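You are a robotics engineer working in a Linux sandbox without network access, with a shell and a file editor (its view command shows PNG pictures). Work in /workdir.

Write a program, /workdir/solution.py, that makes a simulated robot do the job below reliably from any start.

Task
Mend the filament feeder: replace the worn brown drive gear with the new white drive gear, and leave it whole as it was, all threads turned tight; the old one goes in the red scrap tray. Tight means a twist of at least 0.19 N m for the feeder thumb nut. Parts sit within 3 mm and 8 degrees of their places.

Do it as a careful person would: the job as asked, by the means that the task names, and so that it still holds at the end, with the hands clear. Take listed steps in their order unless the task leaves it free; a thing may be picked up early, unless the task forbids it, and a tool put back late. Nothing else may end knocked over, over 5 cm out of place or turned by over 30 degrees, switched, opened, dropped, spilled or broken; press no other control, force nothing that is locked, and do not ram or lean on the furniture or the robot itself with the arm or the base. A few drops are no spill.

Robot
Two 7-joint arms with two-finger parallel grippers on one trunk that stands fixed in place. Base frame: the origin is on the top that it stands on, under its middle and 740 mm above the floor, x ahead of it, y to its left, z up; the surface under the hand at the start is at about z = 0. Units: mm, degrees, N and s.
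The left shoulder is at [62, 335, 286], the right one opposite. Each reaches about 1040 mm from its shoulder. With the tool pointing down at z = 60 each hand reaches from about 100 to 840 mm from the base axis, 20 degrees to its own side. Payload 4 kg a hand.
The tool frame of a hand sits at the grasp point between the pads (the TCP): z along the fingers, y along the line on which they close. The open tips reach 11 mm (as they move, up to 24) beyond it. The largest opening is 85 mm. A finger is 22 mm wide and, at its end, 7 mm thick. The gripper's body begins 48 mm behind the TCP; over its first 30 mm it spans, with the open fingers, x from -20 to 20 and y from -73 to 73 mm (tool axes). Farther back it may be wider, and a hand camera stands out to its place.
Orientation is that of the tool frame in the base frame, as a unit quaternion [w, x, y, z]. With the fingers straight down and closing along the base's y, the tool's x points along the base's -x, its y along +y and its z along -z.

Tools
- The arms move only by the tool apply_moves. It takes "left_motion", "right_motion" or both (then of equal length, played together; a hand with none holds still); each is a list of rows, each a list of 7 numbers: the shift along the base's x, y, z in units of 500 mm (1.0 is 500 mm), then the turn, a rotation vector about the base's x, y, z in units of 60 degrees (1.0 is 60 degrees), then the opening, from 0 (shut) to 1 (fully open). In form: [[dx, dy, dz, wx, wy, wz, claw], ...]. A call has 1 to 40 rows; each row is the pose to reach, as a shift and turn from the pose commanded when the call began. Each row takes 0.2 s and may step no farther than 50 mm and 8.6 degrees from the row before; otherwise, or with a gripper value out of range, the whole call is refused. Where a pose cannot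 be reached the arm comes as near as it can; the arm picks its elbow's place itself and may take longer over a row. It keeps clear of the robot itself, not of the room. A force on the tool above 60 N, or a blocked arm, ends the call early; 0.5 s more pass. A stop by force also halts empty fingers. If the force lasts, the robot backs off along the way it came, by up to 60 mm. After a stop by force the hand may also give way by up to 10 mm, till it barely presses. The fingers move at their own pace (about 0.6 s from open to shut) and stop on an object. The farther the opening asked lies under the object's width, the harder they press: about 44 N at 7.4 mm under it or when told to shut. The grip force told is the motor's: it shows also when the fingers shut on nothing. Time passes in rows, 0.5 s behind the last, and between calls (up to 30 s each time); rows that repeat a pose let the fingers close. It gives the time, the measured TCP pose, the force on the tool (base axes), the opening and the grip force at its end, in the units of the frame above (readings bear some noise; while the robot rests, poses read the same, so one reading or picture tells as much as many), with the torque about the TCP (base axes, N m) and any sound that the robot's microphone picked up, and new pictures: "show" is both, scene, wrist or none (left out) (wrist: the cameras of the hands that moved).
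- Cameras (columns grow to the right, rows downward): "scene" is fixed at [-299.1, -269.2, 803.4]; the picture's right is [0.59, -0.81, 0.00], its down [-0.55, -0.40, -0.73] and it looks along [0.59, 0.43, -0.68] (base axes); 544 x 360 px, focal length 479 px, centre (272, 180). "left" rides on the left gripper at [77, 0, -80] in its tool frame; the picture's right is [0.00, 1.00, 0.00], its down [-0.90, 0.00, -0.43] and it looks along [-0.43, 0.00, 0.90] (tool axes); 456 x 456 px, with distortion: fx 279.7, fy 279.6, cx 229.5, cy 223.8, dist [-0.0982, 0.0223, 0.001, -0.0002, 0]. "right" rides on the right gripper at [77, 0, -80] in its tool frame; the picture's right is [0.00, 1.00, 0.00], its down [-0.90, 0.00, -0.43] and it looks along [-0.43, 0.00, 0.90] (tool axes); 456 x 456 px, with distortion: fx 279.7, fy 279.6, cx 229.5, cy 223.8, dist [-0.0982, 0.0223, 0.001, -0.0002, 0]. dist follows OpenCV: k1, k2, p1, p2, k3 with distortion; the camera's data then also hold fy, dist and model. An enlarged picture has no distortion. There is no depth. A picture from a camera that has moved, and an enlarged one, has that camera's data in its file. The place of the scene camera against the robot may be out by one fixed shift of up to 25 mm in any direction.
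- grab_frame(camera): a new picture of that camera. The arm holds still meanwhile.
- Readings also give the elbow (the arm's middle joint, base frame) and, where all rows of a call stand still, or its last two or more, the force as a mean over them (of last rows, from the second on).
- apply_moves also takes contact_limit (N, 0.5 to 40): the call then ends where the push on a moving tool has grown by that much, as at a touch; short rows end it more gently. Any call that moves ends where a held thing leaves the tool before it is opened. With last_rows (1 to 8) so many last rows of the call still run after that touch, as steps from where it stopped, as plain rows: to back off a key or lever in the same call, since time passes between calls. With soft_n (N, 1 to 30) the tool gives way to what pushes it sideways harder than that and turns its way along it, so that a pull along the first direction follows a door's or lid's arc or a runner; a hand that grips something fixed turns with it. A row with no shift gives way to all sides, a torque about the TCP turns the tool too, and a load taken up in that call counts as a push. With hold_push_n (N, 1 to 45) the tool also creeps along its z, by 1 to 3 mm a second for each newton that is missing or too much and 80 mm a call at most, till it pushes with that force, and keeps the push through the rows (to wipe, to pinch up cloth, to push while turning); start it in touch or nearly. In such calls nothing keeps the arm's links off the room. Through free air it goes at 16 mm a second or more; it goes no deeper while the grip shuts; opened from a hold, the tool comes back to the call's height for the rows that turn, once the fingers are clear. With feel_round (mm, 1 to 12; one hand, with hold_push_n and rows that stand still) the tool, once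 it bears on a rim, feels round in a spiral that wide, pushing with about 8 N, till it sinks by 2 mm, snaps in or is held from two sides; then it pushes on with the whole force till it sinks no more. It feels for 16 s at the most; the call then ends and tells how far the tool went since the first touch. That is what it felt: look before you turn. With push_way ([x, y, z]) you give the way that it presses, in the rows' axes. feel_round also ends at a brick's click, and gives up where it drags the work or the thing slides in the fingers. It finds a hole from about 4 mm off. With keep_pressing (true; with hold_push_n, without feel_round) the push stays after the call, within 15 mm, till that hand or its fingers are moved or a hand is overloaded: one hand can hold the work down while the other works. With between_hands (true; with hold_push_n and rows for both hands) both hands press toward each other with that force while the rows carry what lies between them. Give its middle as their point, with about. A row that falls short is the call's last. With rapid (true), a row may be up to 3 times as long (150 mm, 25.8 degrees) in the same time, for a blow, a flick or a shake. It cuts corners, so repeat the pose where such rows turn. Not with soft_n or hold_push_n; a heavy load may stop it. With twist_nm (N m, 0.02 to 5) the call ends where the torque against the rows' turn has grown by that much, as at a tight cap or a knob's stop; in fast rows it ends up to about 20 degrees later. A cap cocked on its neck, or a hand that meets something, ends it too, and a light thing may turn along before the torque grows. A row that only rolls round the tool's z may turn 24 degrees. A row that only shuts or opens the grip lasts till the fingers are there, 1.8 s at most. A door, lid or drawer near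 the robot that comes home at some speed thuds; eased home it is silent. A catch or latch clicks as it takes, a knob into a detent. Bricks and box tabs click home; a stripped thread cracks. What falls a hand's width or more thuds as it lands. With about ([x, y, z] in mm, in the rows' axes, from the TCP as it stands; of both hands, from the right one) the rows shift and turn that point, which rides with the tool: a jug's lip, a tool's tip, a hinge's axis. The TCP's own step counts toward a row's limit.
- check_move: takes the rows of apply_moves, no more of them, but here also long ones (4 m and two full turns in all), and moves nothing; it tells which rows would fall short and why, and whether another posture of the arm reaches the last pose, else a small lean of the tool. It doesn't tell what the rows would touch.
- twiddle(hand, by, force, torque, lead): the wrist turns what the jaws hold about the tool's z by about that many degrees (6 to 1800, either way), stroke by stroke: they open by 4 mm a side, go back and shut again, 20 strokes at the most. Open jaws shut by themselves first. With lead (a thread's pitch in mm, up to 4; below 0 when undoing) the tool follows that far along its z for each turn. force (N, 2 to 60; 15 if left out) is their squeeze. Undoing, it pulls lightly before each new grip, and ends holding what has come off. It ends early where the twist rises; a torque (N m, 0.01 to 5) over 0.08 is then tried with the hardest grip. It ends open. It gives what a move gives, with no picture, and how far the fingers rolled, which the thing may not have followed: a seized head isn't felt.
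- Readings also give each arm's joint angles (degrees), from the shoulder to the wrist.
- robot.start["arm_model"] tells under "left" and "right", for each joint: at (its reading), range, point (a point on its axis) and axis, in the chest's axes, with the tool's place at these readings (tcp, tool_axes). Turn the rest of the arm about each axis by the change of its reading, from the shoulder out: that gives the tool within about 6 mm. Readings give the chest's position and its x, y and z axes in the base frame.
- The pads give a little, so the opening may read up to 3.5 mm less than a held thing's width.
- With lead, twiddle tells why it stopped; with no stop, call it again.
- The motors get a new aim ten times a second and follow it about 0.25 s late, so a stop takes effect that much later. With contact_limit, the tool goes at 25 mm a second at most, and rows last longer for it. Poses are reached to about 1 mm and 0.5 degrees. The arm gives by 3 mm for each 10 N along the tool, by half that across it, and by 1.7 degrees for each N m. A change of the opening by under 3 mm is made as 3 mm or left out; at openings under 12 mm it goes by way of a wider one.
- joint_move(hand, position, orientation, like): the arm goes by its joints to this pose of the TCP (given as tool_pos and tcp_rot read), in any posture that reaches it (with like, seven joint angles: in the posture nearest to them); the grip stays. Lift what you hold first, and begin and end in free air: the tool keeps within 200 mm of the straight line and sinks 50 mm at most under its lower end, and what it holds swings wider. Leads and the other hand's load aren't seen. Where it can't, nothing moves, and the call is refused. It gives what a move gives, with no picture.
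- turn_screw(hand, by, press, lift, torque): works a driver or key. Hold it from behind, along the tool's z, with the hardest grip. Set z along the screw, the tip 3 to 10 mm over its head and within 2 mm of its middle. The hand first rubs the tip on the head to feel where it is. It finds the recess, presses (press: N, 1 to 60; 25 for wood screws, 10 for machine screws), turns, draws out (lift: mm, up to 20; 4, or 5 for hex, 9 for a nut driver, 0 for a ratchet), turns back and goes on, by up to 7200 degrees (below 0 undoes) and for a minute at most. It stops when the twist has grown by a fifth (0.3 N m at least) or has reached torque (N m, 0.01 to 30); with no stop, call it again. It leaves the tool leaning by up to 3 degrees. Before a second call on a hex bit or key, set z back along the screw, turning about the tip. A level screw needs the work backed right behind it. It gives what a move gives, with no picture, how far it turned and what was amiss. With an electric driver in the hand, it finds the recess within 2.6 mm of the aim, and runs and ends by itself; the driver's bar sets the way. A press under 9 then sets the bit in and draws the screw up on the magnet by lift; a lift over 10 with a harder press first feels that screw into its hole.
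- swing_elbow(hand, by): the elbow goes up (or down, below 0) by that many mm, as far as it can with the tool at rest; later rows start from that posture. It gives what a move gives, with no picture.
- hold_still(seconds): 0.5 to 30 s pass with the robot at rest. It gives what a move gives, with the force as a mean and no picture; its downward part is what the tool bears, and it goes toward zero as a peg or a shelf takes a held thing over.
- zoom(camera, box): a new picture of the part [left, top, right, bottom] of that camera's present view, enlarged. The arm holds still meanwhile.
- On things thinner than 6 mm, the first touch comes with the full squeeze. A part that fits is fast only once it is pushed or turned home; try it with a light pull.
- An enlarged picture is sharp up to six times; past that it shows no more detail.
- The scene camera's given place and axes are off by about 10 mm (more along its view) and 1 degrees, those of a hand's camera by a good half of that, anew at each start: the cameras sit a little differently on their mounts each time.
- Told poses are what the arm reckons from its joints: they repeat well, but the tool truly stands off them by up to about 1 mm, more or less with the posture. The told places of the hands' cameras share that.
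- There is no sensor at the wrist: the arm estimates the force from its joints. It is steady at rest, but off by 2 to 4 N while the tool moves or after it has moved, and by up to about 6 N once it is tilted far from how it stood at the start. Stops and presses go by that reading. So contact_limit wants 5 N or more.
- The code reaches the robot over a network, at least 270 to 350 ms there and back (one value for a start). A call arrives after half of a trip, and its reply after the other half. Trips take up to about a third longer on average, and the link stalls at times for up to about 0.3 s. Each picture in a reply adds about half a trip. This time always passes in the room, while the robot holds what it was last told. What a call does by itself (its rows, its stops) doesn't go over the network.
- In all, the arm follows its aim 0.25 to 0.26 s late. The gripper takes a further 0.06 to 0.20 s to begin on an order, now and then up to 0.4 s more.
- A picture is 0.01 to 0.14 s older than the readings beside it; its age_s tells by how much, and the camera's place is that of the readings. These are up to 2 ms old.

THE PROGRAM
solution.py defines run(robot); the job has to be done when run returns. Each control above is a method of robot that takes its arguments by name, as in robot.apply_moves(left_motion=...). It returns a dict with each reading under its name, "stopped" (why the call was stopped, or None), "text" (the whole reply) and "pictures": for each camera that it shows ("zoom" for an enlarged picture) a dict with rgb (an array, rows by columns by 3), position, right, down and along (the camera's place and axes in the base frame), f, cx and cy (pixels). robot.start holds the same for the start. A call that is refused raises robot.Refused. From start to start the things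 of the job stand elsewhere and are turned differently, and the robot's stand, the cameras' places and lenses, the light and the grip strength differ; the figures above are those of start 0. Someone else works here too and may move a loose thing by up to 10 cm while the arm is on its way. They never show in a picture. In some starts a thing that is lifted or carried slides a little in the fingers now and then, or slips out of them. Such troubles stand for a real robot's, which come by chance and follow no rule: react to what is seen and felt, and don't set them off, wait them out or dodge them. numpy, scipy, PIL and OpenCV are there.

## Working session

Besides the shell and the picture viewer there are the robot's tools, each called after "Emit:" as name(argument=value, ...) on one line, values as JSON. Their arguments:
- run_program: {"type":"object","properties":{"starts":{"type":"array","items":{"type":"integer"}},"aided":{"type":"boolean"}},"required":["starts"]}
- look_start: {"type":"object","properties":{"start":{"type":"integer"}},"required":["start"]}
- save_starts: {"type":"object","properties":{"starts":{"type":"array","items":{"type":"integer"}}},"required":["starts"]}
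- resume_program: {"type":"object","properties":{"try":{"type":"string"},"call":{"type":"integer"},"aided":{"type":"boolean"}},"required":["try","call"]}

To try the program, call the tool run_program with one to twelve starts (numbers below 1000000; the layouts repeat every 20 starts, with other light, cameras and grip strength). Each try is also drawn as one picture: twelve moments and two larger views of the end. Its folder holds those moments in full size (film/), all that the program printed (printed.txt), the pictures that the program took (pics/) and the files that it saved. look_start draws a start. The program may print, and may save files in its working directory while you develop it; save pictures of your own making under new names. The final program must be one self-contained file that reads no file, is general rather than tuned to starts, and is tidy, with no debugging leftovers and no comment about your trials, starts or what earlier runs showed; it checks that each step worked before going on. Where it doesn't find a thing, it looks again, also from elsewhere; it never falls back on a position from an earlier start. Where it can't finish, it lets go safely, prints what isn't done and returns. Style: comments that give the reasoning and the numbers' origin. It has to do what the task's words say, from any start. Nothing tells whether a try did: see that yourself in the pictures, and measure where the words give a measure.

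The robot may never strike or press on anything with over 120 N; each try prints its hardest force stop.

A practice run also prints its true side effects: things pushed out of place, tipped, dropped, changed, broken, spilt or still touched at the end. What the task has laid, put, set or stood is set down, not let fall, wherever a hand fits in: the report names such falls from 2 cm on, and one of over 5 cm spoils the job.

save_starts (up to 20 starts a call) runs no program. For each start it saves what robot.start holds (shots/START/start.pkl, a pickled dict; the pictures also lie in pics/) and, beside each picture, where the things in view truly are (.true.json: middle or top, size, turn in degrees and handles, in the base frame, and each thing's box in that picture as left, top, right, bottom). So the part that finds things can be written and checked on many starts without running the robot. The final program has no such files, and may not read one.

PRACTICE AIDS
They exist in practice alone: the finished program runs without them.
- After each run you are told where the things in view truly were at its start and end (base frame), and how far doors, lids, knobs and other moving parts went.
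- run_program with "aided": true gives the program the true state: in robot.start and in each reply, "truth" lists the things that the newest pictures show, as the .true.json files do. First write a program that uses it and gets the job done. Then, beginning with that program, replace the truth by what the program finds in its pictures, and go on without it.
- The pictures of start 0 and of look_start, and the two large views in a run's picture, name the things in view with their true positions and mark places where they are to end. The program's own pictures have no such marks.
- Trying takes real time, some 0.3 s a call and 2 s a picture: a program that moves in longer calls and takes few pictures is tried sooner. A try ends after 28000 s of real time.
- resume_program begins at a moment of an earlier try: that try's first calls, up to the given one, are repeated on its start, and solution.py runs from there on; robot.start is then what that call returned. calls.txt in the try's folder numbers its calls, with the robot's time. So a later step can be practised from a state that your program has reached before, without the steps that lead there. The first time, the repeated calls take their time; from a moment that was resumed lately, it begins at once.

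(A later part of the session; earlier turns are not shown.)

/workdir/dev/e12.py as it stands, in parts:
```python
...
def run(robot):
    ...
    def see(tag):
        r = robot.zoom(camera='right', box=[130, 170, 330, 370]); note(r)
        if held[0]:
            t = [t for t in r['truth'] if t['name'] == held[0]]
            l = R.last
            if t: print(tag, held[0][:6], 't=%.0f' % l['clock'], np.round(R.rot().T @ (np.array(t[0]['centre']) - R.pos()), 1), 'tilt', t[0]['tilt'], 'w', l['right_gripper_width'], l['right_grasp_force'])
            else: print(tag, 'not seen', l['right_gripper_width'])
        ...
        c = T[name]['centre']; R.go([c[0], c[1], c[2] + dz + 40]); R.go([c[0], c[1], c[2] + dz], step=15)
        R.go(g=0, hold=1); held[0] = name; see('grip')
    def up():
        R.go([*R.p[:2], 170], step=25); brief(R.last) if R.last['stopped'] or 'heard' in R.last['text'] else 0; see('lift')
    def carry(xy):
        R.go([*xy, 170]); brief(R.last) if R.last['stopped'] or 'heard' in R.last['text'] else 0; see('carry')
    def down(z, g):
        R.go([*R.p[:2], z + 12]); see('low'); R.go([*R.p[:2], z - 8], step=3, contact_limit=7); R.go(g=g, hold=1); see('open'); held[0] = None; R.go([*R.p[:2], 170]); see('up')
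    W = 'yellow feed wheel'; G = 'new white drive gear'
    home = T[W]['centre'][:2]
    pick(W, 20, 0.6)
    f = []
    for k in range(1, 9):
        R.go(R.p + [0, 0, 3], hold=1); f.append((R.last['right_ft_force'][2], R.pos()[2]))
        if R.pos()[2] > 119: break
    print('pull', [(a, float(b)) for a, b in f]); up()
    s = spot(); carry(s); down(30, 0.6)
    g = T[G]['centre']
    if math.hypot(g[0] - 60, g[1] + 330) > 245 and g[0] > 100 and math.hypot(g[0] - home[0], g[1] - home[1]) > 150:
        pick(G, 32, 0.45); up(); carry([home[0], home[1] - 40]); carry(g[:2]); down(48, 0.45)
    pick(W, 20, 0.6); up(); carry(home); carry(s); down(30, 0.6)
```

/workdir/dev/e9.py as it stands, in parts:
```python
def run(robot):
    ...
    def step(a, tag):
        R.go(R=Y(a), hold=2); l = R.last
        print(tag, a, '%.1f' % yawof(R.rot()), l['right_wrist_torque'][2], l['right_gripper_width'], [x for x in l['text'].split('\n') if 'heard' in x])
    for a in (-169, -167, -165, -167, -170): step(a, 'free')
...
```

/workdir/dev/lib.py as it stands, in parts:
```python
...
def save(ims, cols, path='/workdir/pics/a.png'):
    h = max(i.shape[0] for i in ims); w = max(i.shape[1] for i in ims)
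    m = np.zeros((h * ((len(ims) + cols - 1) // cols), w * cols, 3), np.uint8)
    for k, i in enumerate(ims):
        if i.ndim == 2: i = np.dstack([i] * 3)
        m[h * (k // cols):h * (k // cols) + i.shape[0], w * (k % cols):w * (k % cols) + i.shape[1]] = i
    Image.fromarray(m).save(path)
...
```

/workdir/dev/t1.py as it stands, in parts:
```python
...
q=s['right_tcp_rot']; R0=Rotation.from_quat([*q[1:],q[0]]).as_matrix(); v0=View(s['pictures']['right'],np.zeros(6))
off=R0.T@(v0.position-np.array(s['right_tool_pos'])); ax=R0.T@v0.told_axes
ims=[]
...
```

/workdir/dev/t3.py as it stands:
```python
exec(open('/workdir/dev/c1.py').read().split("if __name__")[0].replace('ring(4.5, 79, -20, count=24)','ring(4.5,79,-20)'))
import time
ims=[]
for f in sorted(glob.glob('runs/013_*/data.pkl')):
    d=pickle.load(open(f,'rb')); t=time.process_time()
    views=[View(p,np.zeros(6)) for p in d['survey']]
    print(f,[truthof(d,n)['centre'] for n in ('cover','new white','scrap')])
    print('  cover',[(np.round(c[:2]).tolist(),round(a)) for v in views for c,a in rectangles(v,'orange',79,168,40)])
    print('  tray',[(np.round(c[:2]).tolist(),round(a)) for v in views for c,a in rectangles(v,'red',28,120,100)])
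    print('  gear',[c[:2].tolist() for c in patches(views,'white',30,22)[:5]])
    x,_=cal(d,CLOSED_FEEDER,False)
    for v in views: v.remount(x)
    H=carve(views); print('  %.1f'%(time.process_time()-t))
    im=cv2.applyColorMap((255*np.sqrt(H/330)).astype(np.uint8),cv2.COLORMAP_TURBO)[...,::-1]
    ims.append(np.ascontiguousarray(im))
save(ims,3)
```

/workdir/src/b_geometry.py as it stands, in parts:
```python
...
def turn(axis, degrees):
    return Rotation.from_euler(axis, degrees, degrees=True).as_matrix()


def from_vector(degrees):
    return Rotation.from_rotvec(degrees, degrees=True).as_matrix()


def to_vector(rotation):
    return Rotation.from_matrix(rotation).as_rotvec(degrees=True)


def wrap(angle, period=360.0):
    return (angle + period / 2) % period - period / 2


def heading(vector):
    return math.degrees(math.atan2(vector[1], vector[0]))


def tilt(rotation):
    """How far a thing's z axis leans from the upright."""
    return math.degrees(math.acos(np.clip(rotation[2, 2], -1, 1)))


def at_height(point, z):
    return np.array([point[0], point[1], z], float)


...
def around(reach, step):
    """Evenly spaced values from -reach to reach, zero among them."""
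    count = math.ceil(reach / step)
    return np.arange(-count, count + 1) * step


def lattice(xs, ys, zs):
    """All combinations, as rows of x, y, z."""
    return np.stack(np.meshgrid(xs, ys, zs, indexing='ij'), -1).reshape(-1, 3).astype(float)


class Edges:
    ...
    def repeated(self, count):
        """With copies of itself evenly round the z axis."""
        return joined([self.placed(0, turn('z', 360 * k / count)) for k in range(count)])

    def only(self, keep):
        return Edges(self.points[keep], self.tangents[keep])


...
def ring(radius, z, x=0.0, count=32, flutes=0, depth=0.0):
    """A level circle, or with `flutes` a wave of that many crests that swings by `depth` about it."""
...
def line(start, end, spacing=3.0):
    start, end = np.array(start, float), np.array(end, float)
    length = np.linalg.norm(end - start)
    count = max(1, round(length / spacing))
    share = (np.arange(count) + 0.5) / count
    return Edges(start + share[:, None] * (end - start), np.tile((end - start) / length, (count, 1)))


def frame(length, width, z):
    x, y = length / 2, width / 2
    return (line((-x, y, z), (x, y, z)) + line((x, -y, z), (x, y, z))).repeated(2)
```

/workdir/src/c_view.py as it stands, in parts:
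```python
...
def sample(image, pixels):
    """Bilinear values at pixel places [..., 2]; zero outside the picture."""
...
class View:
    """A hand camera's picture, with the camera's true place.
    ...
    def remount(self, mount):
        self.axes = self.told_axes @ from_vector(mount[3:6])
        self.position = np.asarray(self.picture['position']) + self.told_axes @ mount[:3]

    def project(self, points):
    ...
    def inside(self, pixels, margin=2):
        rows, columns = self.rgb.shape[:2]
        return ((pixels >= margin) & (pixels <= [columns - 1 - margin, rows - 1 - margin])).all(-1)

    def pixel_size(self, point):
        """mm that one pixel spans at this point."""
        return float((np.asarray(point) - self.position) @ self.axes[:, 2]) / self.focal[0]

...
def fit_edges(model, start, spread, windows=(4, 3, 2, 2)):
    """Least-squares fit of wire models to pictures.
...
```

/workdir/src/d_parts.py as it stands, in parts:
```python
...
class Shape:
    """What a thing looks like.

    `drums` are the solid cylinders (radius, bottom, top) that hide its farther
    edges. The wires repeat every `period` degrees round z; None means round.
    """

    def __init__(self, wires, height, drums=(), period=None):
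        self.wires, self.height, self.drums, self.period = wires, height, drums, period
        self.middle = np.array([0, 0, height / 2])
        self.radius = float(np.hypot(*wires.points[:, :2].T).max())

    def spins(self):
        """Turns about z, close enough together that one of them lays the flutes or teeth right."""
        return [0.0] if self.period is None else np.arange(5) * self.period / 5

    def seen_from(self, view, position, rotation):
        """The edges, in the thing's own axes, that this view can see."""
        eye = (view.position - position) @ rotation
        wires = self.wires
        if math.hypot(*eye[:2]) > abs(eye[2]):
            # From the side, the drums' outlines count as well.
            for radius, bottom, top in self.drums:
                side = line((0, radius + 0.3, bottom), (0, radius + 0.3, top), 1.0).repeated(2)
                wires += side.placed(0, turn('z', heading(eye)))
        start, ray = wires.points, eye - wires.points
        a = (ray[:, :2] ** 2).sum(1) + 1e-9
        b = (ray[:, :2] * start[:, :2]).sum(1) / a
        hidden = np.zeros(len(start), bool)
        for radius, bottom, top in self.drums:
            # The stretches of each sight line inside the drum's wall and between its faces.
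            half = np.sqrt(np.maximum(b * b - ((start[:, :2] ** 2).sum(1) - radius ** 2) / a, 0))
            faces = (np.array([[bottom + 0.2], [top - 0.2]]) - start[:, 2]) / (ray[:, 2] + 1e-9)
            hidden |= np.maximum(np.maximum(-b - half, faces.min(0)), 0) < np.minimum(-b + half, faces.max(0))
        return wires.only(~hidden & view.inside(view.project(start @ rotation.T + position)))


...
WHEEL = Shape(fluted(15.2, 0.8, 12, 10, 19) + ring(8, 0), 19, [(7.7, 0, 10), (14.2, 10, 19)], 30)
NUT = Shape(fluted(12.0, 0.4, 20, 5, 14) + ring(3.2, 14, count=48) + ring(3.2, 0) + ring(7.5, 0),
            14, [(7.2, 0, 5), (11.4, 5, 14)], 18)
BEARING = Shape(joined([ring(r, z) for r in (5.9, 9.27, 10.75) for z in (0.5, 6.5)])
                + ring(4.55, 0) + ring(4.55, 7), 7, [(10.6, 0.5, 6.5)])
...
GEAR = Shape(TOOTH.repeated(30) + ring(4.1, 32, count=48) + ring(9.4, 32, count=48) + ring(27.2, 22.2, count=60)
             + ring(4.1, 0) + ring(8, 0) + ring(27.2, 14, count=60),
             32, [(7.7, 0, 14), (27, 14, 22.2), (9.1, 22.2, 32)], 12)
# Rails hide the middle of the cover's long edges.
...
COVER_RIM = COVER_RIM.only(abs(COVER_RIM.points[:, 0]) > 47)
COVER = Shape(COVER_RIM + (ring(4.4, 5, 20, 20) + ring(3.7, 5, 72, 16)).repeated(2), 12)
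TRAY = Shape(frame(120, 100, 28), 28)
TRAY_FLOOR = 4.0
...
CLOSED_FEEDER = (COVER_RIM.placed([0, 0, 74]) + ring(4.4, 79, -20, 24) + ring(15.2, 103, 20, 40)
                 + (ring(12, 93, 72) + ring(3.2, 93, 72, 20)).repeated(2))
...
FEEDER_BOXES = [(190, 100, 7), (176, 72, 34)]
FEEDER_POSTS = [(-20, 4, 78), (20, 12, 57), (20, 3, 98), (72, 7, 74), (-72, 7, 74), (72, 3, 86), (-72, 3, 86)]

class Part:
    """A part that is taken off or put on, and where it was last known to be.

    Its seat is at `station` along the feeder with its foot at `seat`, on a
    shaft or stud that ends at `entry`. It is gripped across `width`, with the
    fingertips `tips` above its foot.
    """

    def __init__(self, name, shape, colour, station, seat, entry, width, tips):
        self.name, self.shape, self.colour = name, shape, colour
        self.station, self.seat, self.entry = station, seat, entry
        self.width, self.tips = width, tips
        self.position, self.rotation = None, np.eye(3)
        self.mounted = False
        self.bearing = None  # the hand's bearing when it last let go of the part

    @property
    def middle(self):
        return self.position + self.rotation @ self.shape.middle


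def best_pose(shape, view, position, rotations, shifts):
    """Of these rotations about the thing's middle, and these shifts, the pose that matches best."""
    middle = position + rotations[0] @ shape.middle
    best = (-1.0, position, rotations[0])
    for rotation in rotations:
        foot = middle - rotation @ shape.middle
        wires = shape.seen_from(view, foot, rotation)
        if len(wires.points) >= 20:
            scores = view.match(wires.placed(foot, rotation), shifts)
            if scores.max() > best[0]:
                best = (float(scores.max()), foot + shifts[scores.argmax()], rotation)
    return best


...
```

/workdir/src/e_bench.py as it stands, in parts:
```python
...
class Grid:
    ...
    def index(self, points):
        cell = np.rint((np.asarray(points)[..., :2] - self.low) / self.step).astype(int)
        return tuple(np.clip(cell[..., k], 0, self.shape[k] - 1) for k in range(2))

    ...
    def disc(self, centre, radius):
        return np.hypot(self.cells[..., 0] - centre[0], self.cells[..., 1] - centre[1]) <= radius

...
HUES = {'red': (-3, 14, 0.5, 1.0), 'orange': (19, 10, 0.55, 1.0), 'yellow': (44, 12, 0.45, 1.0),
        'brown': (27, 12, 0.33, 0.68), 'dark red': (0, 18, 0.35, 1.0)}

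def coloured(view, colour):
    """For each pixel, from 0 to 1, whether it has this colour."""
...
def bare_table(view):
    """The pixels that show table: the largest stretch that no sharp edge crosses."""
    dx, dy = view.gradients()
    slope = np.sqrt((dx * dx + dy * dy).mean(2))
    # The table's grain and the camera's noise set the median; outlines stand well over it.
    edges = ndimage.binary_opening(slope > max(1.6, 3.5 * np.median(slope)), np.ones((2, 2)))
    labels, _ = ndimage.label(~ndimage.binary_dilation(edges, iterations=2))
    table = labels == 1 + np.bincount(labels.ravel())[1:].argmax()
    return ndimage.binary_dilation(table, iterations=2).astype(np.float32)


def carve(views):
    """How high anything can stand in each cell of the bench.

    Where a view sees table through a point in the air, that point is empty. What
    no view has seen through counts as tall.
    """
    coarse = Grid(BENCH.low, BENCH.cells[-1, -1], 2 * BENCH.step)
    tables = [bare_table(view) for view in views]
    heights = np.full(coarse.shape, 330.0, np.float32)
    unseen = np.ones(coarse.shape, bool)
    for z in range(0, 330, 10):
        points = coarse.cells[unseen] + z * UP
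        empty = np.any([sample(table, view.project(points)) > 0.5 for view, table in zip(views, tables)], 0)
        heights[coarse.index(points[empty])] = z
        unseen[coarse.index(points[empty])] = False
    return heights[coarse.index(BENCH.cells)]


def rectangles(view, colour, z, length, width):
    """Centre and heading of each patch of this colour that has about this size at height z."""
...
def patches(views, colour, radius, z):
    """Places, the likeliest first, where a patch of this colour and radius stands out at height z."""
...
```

View /workdir/pics/a.png

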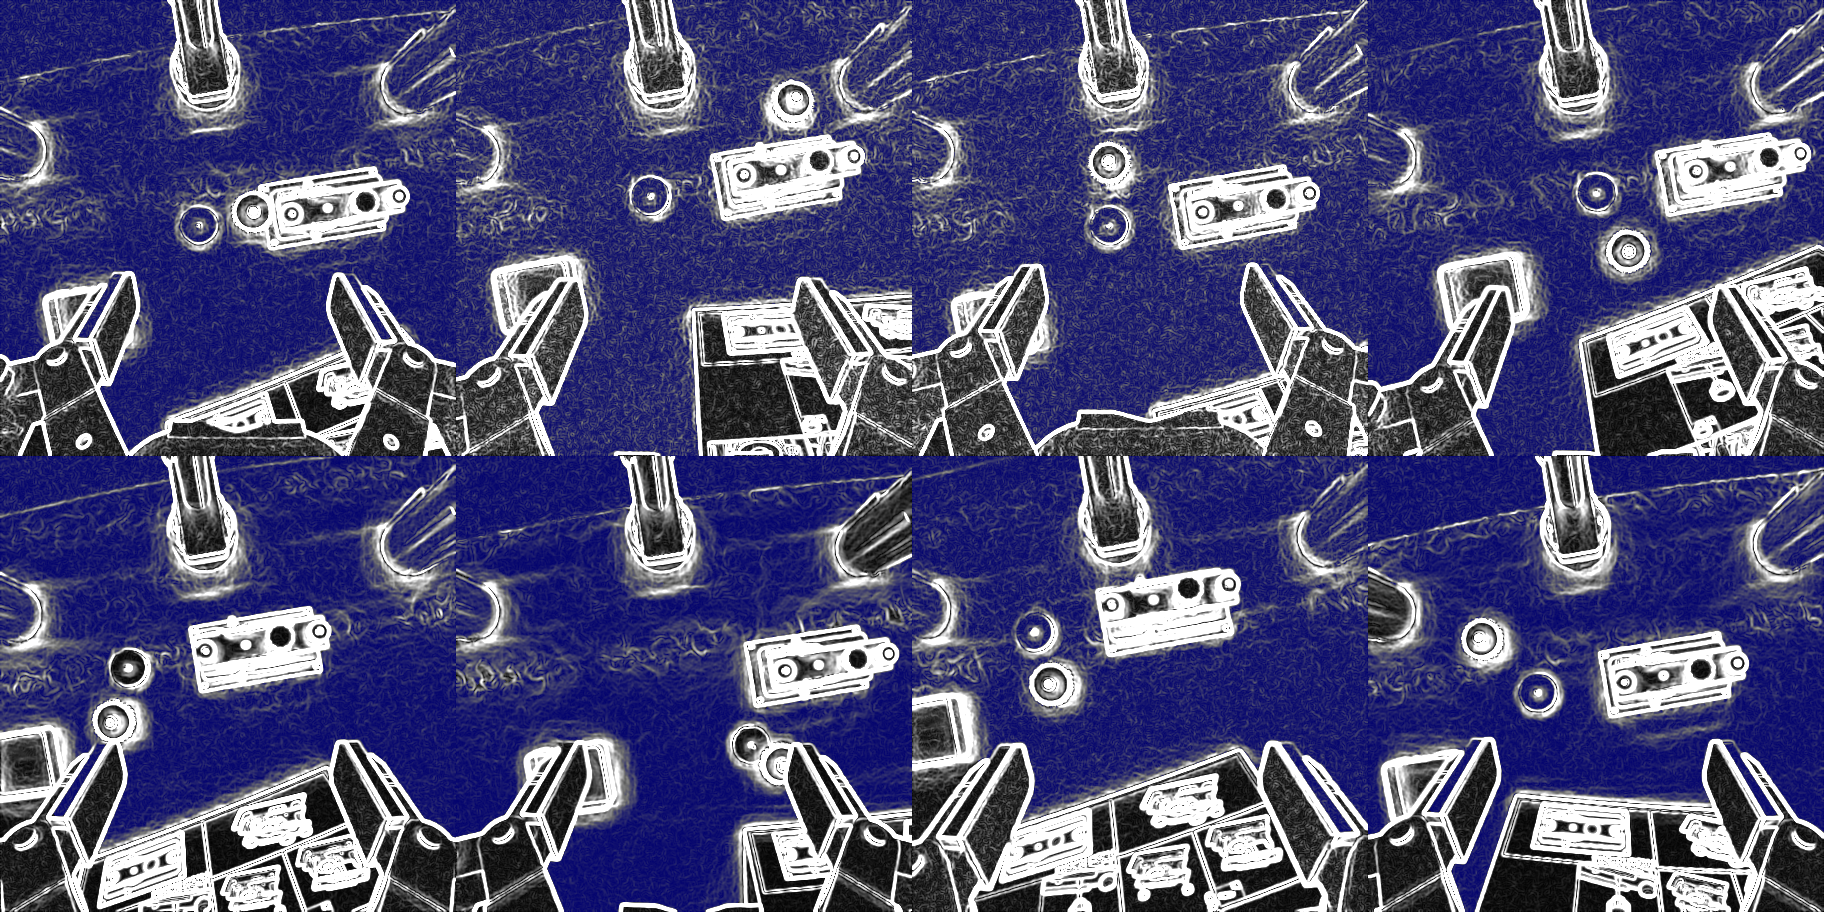

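```bash
cd /workdir; python3 - <<'EOF'
s=open('src/e_bench.py').read()
s=s.replace('''    edges = ndimage.binary_opening(slope > max(1.6, 3.5 * np.median(slope)), np.ones((2, 2)))
    labels, _ = ndimage.label(~ndimage.binary_dilation(edges, iterations=2))
    table = labels == 1 + np.bincount(labels.ravel())[1:].argmax()
    return ndimage.binary_dilation(table, iterations=2).astype(np.float32)
''','''    floor = max(0.7, np.median(slope))
    labels, _ = ndimage.label(slope > 2.6 * floor, np.ones((3, 3)))
    edges = np.isin(labels, labels[slope > 5.5 * floor])
    # Edges are widened by 5 pixels to seal their gaps, and the table then gets that back.
    labels, _ = ndimage.label(ndimage.distance_transform_edt(~edges) > 5)
    table = labels == 1 + np.bincount(labels.ravel())[1:].argmax()
    return (ndimage.distance_transform_edt(~table) <= 5).astype(np.float32)
''')
open('src/e_bench.py','w').write(s)
EOF
python3 dev/t3.py > /dev/null; python3 -c "
from PIL import Image
i=Image.open('pics/a.png'); i.resize((i.width*2//3,i.height*2//3)).save('pics/a.png')"
```

```text
(no output)
```

View /workdir/pics/a.png

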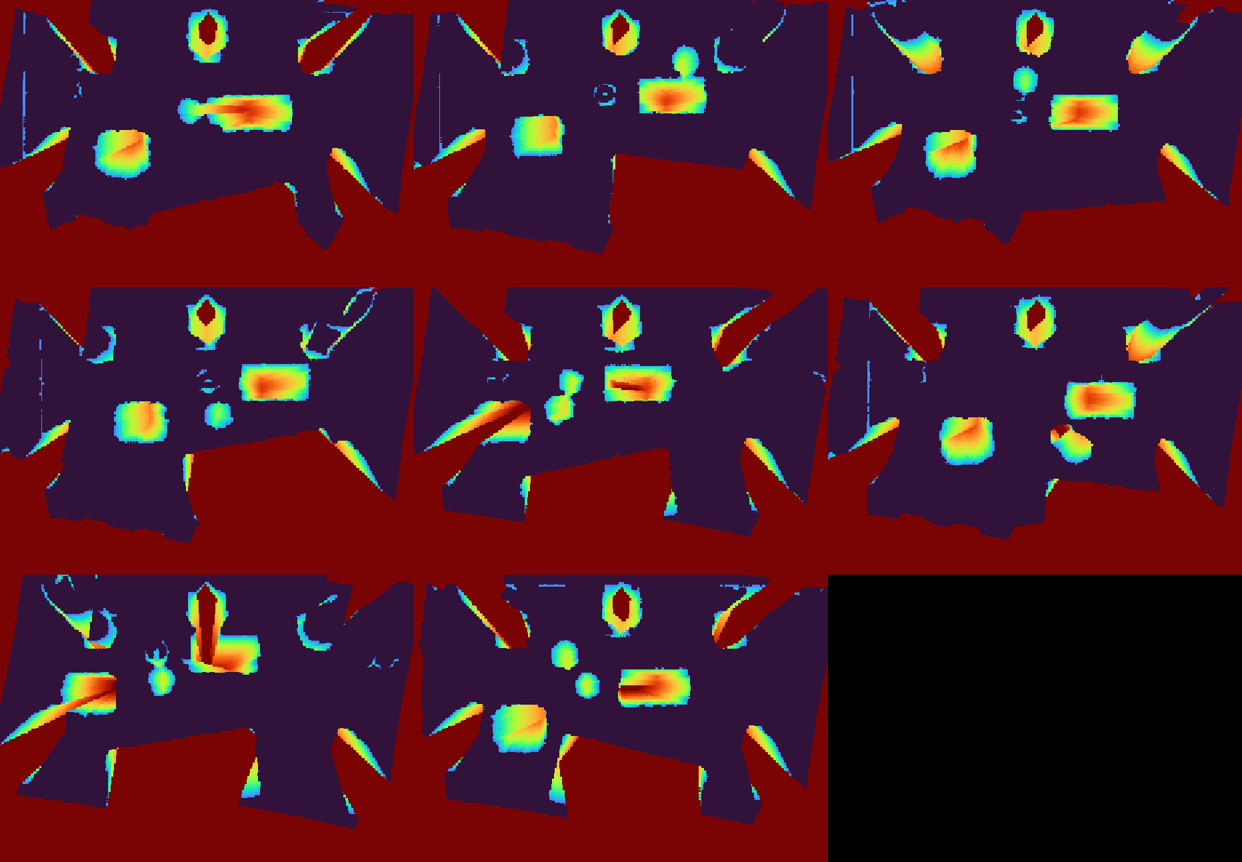

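```bash
cd /workdir; python3 - <<'EOF'
s=open('src/e_bench.py').read()
s=s.replace('''    # Edges are widened by 5 pixels to seal their gaps, and the table then gets that back.''','''    # Edges are widened by 5 pixels to seal their gaps, and the table then gets 4 of them back.''')
s=s.replace("(ndimage.distance_transform_edt(~table) <= 5)","(ndimage.distance_transform_edt(~table) <= 4)")
s=s.replace('''        empty = np.any([sample(table, view.project(points)) > 0.5 for view, table in zip(views, tables)], 0)
''','''        votes = np.sum([sample(table, view.project(points)) > 0.5 for view, table in zip(views, tables)], 0)
        # One view alone may miss a flat grey thing, so bare table takes two.
        empty = votes >= (2 if z == 0 else 1)
''')
open('src/e_bench.py','w').write(s)

s=open('src/d_parts.py').read()
s=s.replace('''    `drums` are the solid cylinders (radius, bottom, top) that hide its farther
    edges. The wires repeat every `period` degrees round z; None means round.
    """

    def __init__(self, wires, height, drums=(), period=None):
        self.wires, self.height, self.drums, self.period = wires, height, drums, period
''','''    A turned thing is made of `drums` (radius, bottom, top), which hide its
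    farther edges; its flutes or teeth repeat every `period` degrees. An oblong
    thing is made of `boxes` (length, width, top), the largest first.
    """

    def __init__(self, wires, height, drums=(), period=None, boxes=()):
        self.wires, self.height, self.drums, self.period, self.boxes = wires, height, drums, period, boxes
''')
s=s.replace('''.repeated(2), 12)
TRAY = Shape(frame(120, 100, 28), 28)''','''.repeated(2), 12,
              boxes=[(168, 40, 5), (88, 40, 12)])
TRAY = Shape(frame(120, 100, 28), 28, boxes=[(120, 100, 28)])''')
i=s.index('class Part:'); j=s.index('def best_pose')
s=s[:i]+'''class Thing:
    """A loose thing, and where it was last known to be."""

    def __init__(self, name, shape, colour):
        self.name, self.shape, self.colour = name, shape, colour
        self.position, self.rotation = None, np.eye(3)
        self.mounted = False  # on its shaft or stud
        self.dropped = False  # it left the fingers, so it may lie any way up

    @property
    def middle(self):
        return self.position + self.rotation @ self.shape.middle


class Part(Thing):
    """A part of the feeder.

    It belongs at `station` along the feeder, on a shaft or stud that ends at the
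    height `entry`. A light push takes its foot down to `rest`; it is home at
    `seat`. It is gripped across `width`, with the fingertips `tips` over its foot.
    """

    def __init__(self, name, shape, colour, station, entry, rest, seat, width, tips):
        super().__init__(name, shape, colour)
        self.station, self.entry, self.rest, self.seat = station, entry, rest, seat
        self.width, self.tips = width, tips


'''+s[j:]
open('src/d_parts.py','w').write(s)
EOF
cat > src/f_arm.py <<'EOF'


# ---------------------------------------------------------------------------
# The arm and its camera
# ---------------------------------------------------------------------------

class Trouble(Exception):
    """A step went wrong; a fresh look and another try may mend it."""


WIDEST = 85.0
# Rows take 0.2 s: steps in mm a row.
FREE_STEP, CARRY_STEP, SLOW_STEP = 45.0, 28.0, 4.0
# The force reading is off by up to 4 N in motion, so a touch is told from 6.5 N.
TOUCH = 6.5


def posture(bearing, lean=0.0):
    """The tool's axes, fingers down: the camera toward `bearing`, the wrist leaning that way by `lean`."""
    return turn('z', bearing - 180) @ turn('y', -lean) @ np.diag([-1.0, 1.0, -1.0])


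def finger_reach(opening):
    """How far the tips stand beyond the TCP; measured by touching the table."""
    return float(np.interp(opening, [32, 40, 60, WIDEST], [24, 23, 19.5, 11]))


def hand_points(opening):
    """Points on the hand's underside, in tool axes."""
    half, tips = opening / 2, finger_reach(opening)

    def slab(x_low, x_high, y_low, y_high, z):
        xs = np.linspace(x_low, x_high, 2 + int((x_high - x_low) / 5))
        ys = np.linspace(y_low, y_high, 2 + int((y_high - y_low) / 5))
        return lattice(xs, np.r_[ys, -ys], [z])

    return np.vstack([
        slab(-11, 11, half, half + 8, tips), slab(-12, 12, half, half + 16, tips - 12),  # fingers
        slab(-16, 16, half, half + 32, tips - 35), slab(-20, 20, 0, min(half + 48, 73), -36),  # their links
        slab(-60, 45, 0, 40, -75), slab(45, 110, 0, 20, -66),  # body and camera
        *(ring(58, z).points for z in (-130, -200, -280))])  # wrist


class Arm:
    """One arm, steered by position, bearing and lean from its measured pose."""

    def __init__(self, robot, side):
        self.robot, self.side, self.reading = robot, side, robot.start
        self.foot = np.add(robot.start['chest position'], robot.start['arm_model'][side]['point'][0])
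        self.opening = WIDEST
        self.heard = ''

    def read(self, name):
        return np.array(self.reading[f'{self.side}_{name}'], float)

    @property
    def position(self):
        return self.read('tool_pos')

    @property
    def rotation(self):
        return Rotation.from_quat(np.roll(self.read('tcp_rot'), -1)).as_matrix()

    @property
    def width(self):
        return float(self.read('gripper_width'))

    @property
    def bearing(self):
        """Counted on past a full turn as the wrist is: joint 7 is about the bearing less the arm's heading."""
        wrist = heading(self.position - self.foot) + self.read('joint angles')[6]
        return wrist + wrap(heading(self.rotation[:, 1]) + 90 - wrist)

    @property
    def lean(self):
        local = posture(self.bearing).T @ self.rotation[:, 2]
        return math.degrees(math.atan2(local[0], local[2]))

    def unwound(self, bearing, position):
        """This bearing within the wrist's range at `position`, or None near the range's ends (175)."""
        ahead = heading(position - self.foot)
        return ahead + wrap(bearing - ahead) if abs(wrap(bearing - ahead)) < 165 else None

    def call(self, control, **arguments):
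        self.reading = getattr(self.robot, control)(**arguments)
        self.heard += ' '.join(line for line in self.reading['text'].splitlines() if line.startswith('heard'))
        return self.reading

    def rows(self, poses):
        """Rows for a list of (position, bearing, lean)."""
        return [[*map(float, (position - self.position) / 500),
                 *map(float, to_vector(posture(bearing, lean) @ self.rotation.T) / 60), self.opening / WIDEST]
                for position, bearing, lean in poses]

    @staticmethod
    def between(start, end, step, turn_step):
        """Poses from after `start` up to `end`."""
        count = math.ceil(max(np.linalg.norm(end[0] - start[0]) / step, 1e-3,
                              math.hypot(end[1] - start[1], end[2] - start[2]) / turn_step))
        return [tuple(a + (b - a) * k / count for a, b in zip(start, end)) for k in range(1, count + 1)]

    @property
    def pose(self):
        return self.position, self.bearing, self.lean

    def play(self, rows, **options):
        """Runs rows; tells whether a touch that was asked for ended them."""
        stopped = self.call('apply_moves', **{f'{self.side}_motion': rows}, **options)['stopped']
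        if stopped and 'as much as was asked' not in stopped:
            raise Trouble(stopped)
        return bool(stopped)

    def move(self, position, bearing=None, lean=None, step=FREE_STEP, tolerance=1.5):
        """Goes straight to a pose.

        After a push the commanded pose lies deeper than the measured one, and an
        unreachable pose is missed silently, so the move is repeated until it holds.
        """
        goal = (np.asarray(position, float), self.bearing if bearing is None else bearing,
                self.lean if lean is None else lean)
        arrivals = 0
        while arrivals < 3:
            poses = self.between(self.pose, goal, step, 7.5)
            # A row's turn is a rotation vector, so a call stays under half a turn.
            count = 20 if abs(goal[1] - self.bearing) > 150 else 40
            before = self.pose
            self.play(self.rows(poses[:count]))
            stuck = np.linalg.norm(self.position - before[0]) < 5 and abs(self.bearing - before[1]) < 5
            arrivals += len(poses) <= count or stuck
            miss = np.linalg.norm(self.position - goal[0])
            twist = np.linalg.norm(to_vector(posture(*goal[1:]) @ self.rotation.T))
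            if miss <= tolerance and twist <= tolerance:
                return
        if max(miss, twist) > max(tolerance, 2.0):
            raise Trouble(f'the {self.side} hand stays {miss:.0f} mm and {twist:.0f} degrees short of its aim')

    def rise(self, z, step=FREE_STEP):
        if z > self.position[2] + 1:
            self.move(at_height(self.position, z), step=step)

    def feel(self, position, bearing=None, lean=None, limit=TOUCH, step=3.0):
        """Goes slowly toward a pose until something is touched; tells whether it was."""
        goal = (position, self.bearing if bearing is None else bearing, self.lean if lean is None else lean)
        step = max(step, np.linalg.norm(position - self.position) / 39)
        return self.play(self.rows(self.between(self.pose, goal, step, 2.0)), contact_limit=limit)

    def push(self, force, seconds):
        self.play([[0.0] * 6 + [self.opening / WIDEST]] * round(5 * seconds), hold_push_n=force)

    def set_fingers(self, opening):
        self.opening = opening
        self.play([[0.0] * 6 + [opening / WIDEST]] * 2)

    def can_go(self, waypoints):
        """Whether the arm follows these poses from where it is."""
        poses = [self.pose]
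        for waypoint in waypoints:
            poses += self.between(poses[-1], waypoint, 150, 45)
        return 'every row is in reach' in self.robot.check_move(**{f'{self.side}_motion': self.rows(poses[1:])})['text']

    def twiddle(self, **arguments):
        """Gives the reason why it stopped; empty if it ran on to its end."""
        reading = self.call('twiddle', hand=self.side, **arguments)
        self.opening = 0.0 if self.read('grasp_force') > 5 else self.width
        return ' '.join([line for line in reading['text'].splitlines() if line.startswith('stopped')])


class Camera:
    """The camera on an arm's hand."""

    def __init__(self, arm):
        self.arm, self.mount = arm, np.zeros(6)
        first = View(arm.reading['pictures'][arm.side], self.mount)
        self.data = first.picture
        self.offset, self.axes = (first.position - arm.position) @ arm.rotation, arm.rotation.T @ first.told_axes

    def whole(self):
        return View(self.arm.robot.grab_frame(camera=self.arm.side)['pictures'][self.arm.side], self.mount)

    def close(self, points, margin):
        """An enlarged picture of these points, with `margin` mm round them."""
        points = np.reshape(points, (-1, 3))
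        right, down, along = (self.arm.rotation @ self.axes).T
        now = View(dict(self.data, position=self.arm.position + self.arm.rotation @ self.offset,
                        right=right, down=down, along=along), self.mount)
        pixels, side = now.project(points), min(now.rgb.shape[:2])
        low, high = pixels.min(0), pixels.max(0)
        # Past six times an enlargement shows no more.
        size = int(np.clip((high - low).max() + 2 * margin / now.pixel_size(points.mean(0)), side / 5, side))
        left, top = (int(corner) for corner in np.clip((low + high - size) / 2, 0, side - size))
        reply = self.arm.robot.zoom(camera=self.arm.side, box=[left, top, left + size, top + size])
        return View(reply['pictures']['zoom'], self.mount)
EOF
python3 - <<'EOF'
exec(open('/workdir/dev/lib.py').read())
for l in (10,-20):
    R=posture(60,l); loc=posture(60).T@R[:,2]; print(math.degrees(math.atan2(loc[0],loc[2])), heading(R[:,1])+90, R[:,2])
print(hand_points(50).shape)
EOF
```

```text
-10.0 60.000000000000014 [-0.08682409 -0.15038373 -0.98480775]
20.0 60.000000000000014 [ 0.17101007  0.29619813 -0.93969262]
(1280, 3)
```

```bash
cd /workdir; sed -i 's/return math.degrees(math.atan2(local\[0\], local\[2\]))/return -math.degrees(math.atan2(local[0], local[2]))/' src/f_arm.py
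cat > src/g_workplace.py <<'EOF'


# ---------------------------------------------------------------------------
# The workplace: what stands where, how to get there, and how to find things
# ---------------------------------------------------------------------------

TALL = 330.0
# A wire model on its thing matches 0.45 to 0.85; on anything else it stays under this.
MATCHED = 0.36


class Workplace:
    """The right arm, with what it has seen of the bench."""

    def __init__(self, robot):
        self.arm, self.other_arm = Arm(robot, 'right'), Arm(robot, 'left')
        self.camera = Camera(self.arm)
        self.fixed = np.zeros(BENCH.shape, np.float32)
        self.feeder_place, self.feeder_heading = None, None
        self.things = []
        # The part in the fingers, and its foot and axes in tool axes.
        self.held, self.hold_position, self.hold_rotation = None, None, None

    def on_feeder(self, station, z):
        return self.feeder_place + turn('z', self.feeder_heading) @ [station, 0, z]

    # ----- Room for the hand -----

    def chart(self, views):
        """Draws the height map of all that stays where it is."""
        fixed = carve(views)
        # The views cannot see past the feeder and the tray; their real shapes stand in for that.
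        known = BENCH.box(self.feeder_place, self.feeder_heading, 240, 150)
        for view in views:
            for centre, angle in rectangles(view, 'red', TRAY.height, *TRAY.boxes[0][:2]):
                known |= BENCH.box(centre, angle, 170, 150)
        fixed[known] = np.minimum(fixed[known], 1)
        # Nor can they tell how high a small thing is: under 84 mm across it counts as low.
        cores = ndimage.distance_transform_edt(fixed > 1) * BENCH.step > 42
        small = ndimage.distance_transform_edt(~cores) * BENCH.step > 60
        fixed[small] = np.minimum(fixed[small], 20)
        for foot in (self.arm.foot, self.other_arm.foot, np.zeros(3)):
            fixed[BENCH.disc(foot, 48)] = TALL
        for length, width, top in FEEDER_BOXES:
            stamp(fixed, BENCH.box(self.feeder_place, self.feeder_heading, length, width), top)
        for station, radius, top in FEEDER_POSTS:
            stamp(fixed, BENCH.disc(self.on_feeder(station, 0), radius), top)
        self.fixed = fixed

    def heights(self, margin, without=None):
        """The height map with the loose things in it, each widened by `margin`."""
        heights = self.fixed.copy()
        for thing in self.things:
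            if thing.position is not None and thing not in (without, self.held):
                for cells, top in footprints(thing):
                    stamp(heights, cells, top)
        size = 2 * round(margin / BENCH.step) + 1
        return cv2.dilate(heights, cv2.getStructuringElement(cv2.MORPH_ELLIPSE, (size, size)))

    def underside(self, opening, loaded=True):
        """Points of the hand, and of what it holds, in tool axes."""
        points = hand_points(self.arm.width if self.held else opening)
        if self.held and loaded:
            points = np.vstack([points, self.held.shape.bulk() @ self.hold_rotation.T + self.hold_position])
        return points

    @staticmethod
    def headroom(heights, points, pose):
        points = points @ posture(*pose[1:]).T + pose[0]
        return float((points[:, 2] - heights[BENCH.index(points)]).min())

    def route(self, goal, opening, heights):
        """Up, across and down to a pose, crossing 10 mm over whatever is on the way."""
        start, points = self.arm.pose, self.underside(max(opening, self.arm.opening))
        level = self.arm.between((at_height(start[0], 0), *start[1:]), (at_height(goal[0], 0), *goal[1:]), 10, 6)
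        cruise = 10 - min(self.headroom(heights, points, pose) for pose in level)
        return [(at_height(pose[0], max(cruise, pose[0][2])), *pose[1:]) for pose in (start, goal)] + [goal]

    def travel(self, goals, opening=0.0, without=None, above=0.0):
        """Goes to `above` mm over the first of these poses that has room and is in reach, and gives that pose.

        Only the hand needs room there: what it holds is meant to touch.
        """
        tight, loose = self.heights(2, without), self.heights(10)
        points, detours = self.underside(opening, loaded=False), []

        def routes():
            for position, bearing, lean in goals:
                goal = (position, self.arm.unwound(bearing, position), lean)
                if goal[1] is not None and self.headroom(tight, points, goal) > -0.5:
                    way = self.route((position + above * UP, *goal[1:]), opening, loose) + [goal]
                    # 190 mm clears the feeder with any load; a higher way is a last resort.
                    if way[1][0][2] <= max(190, position[2] + above + 1):
                        yield way
                    else:
                        detours.append(way)
            yield from sorted(detours, key=lambda way: way[1][0][2])

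        way = next((way for way in routes() if self.arm.can_go(way)), None)
        if way is None:
            raise Trouble('the hand has no room there or does not reach')
        step = CARRY_STEP if self.held else FREE_STEP
        self.arm.rise(way[0][0][2], step)
        if not self.held:
            self.arm.opening = opening
        self.arm.move(*way[1], step=step)
        if way[1][0][2] > way[2][0][2] + 1:
            self.arm.move(*way[2], step=step)
        return way[3]

    def bearings(self, first=None):
        """Bearings all round, the nearest to `first` first; along the feeder if none is given."""
        first = self.feeder_heading if first is None else first
        return [first + turned for turned in sorted(range(-180, 180, 30), key=abs)]

    # ----- Looking -----

    def look_down_on(self, point, distance, aside=0.0, bearings=None):
        """Brings the camera over a point, `aside` mm past it, as near to `distance` as there is room."""
        opening = self.arm.opening if self.held else WIDEST
        self.travel(((point + (distance + higher) * UP - posture(bearing) @ (self.camera.offset - [aside, 0, 0]),
                      bearing, 0.0) for higher in (0, 40, 100, 200) for bearing in bearings or self.bearings()),
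                    opening)

    def survey(self, second_round=False):
        """Pictures of the whole bench, from 440 mm and more: well over the leaflet (265 mm)."""
        if not self.held:
            self.arm.opening = WIDEST
        self.arm.rise(390)
        # Looking straight down along the robot's front, then back at it from farther out.
        # The places overlap, since the fingers hide each picture's lower corners.
        shift = 45.0 * second_round
        stops = ([((230 + shift, y - shift, 440), 170, -25.5) for y in (-380, -180, 20, 220)]
                 + [((470 + shift, y - shift, 480), 20, 0.0) for y in (200, -70, -340)])
        views = []
        for place, bearing, lean in stops:
            position = place - posture(bearing, lean) @ self.camera.offset
            pose = (position, heading(position - self.arm.foot), lean)
            pose = (position, pose[1] + np.clip(wrap(bearing - pose[1]), -150, 150), lean)
            if self.arm.can_go([pose]):
                self.arm.move(*pose)
                views.append(self.camera.whole())
        return views

    def find_feeder(self):
        """Finds the feeder, and with it how the camera sits on its mount."""
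        for second_round in (False, True):
            views = self.survey(second_round)
            guesses = []
            for view in views:
                for centre, angle in rectangles(view, 'orange', 79, *COVER.boxes[0][:2]):
                    # The wheel tells the two ends apart; the pictures on the leaflet are too small.
                    for turned in angle + np.r_[around(6, 1.5), 180 + around(6, 1.5)]:
                        shift, match = view.search(CLOSED_FEEDER.placed(centre, turn('z', turned)), 8)
                        guesses.append((match, centre + shift, turned))
            tried = []
            for _, place, turned in sorted(guesses, key=lambda guess: -guess[0]):
                if len(tried) < 3 and all(gap(place, p) > 30 or abs(wrap(turned - t)) > 90 for p, t in tried):
                    tried.append((place, turned))
                    self.feeder_place, self.feeder_heading = place, wrap(turned)
                    self.chart(views)
                    if self.calibrate():
                        for view in views:
                            view.remount(self.camera.mount)
                        self.chart(views)
                        return views
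        raise Trouble('the feeder was not found')

    def calibrate(self):
        """Fits the feeder's place and the camera's mount together.

        The told camera is off by about 6 mm, the parts need half a millimetre. The
        views differ in bearing, height and place so that no error can pass for another.
        """
        wires = CLOSED_FEEDER.placed(self.feeder_place, turn('z', self.feeder_heading))
        views, seen = [], []
        for station, z, turned in ((0, 260, 0), (50, 175, -10), (50, 175, -80), (0, 175, -150), (0, 260, -150),
                                   (-50, 175, -80), (-50, 175, 10)):
            try:
                self.travel([(self.on_feeder(station, z + higher), bearing, 0.0) for higher in (0, 60)
                             for bearing in self.bearings(self.feeder_heading + turned)[:5]], WIDEST)
            except Trouble:
                continue
            view = self.camera.close(wires.points, 12)
            shift, _ = view.search(wires, 20)
            views.append(view)
            seen.append(view.project(wires.points[::8] + shift))
        if len(views) < 4:
            return False

        def model(values):
            placed = CLOSED_FEEDER.placed([*values[6:8], 0], turn('z', values[8]))
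            for view in views:
                view.remount(values)
            return [(view, placed) for view in views]

        start = np.r_[np.zeros(6), self.feeder_place[:2], self.feeder_heading]
        spread = np.array([6, 6, 6, 1, 1, 1, 15, 15, 5])

        def misses(values):
            return np.concatenate([(view.project(placed.points[::8]) - pixels).ravel() / 3
                                   for (view, placed), pixels in zip(model(values), seen)] + [(values - start) / spread])

        values = fit_edges(model, least_squares(misses, start, loss='soft_l1').x, spread, (10, 7, 5, 4, 3, 2))
        # Over all views the true feeder matches by 0.55 and more.
        if np.mean([view.match(placed.only(view.inside(view.project(placed.points))))[0]
                    for view, placed in model(values)]) < 0.45:
            return False
        self.camera.mount = values[:6]
        self.feeder_place, self.feeder_heading = at_height(values[6:8], 0), values[8]
        return True

    def has_colour(self, thing, view, position, rotation):
        """Whether the picture shows the thing's colour where the thing would be."""
        points = (0.75 * (thing.shape.bulk() - thing.shape.middle) + thing.shape.middle) @ rotation.T + position
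        pixels = view.project(points)
        return sample(coloured(view, thing.colour), pixels[view.inside(pixels)]).sum() > 0.15 * len(points)

    def accept(self, thing, view, match, position, rotation):
        """Takes a fitted pose for the thing's if it matches and is not its twin's."""
        twins = [other for other in self.things if other is not thing and other.shape is thing.shape
                 and other.position is not None and np.linalg.norm(other.position - position) < 8]
        if match < MATCHED or twins or not self.has_colour(thing, view, position, rotation):
            return False
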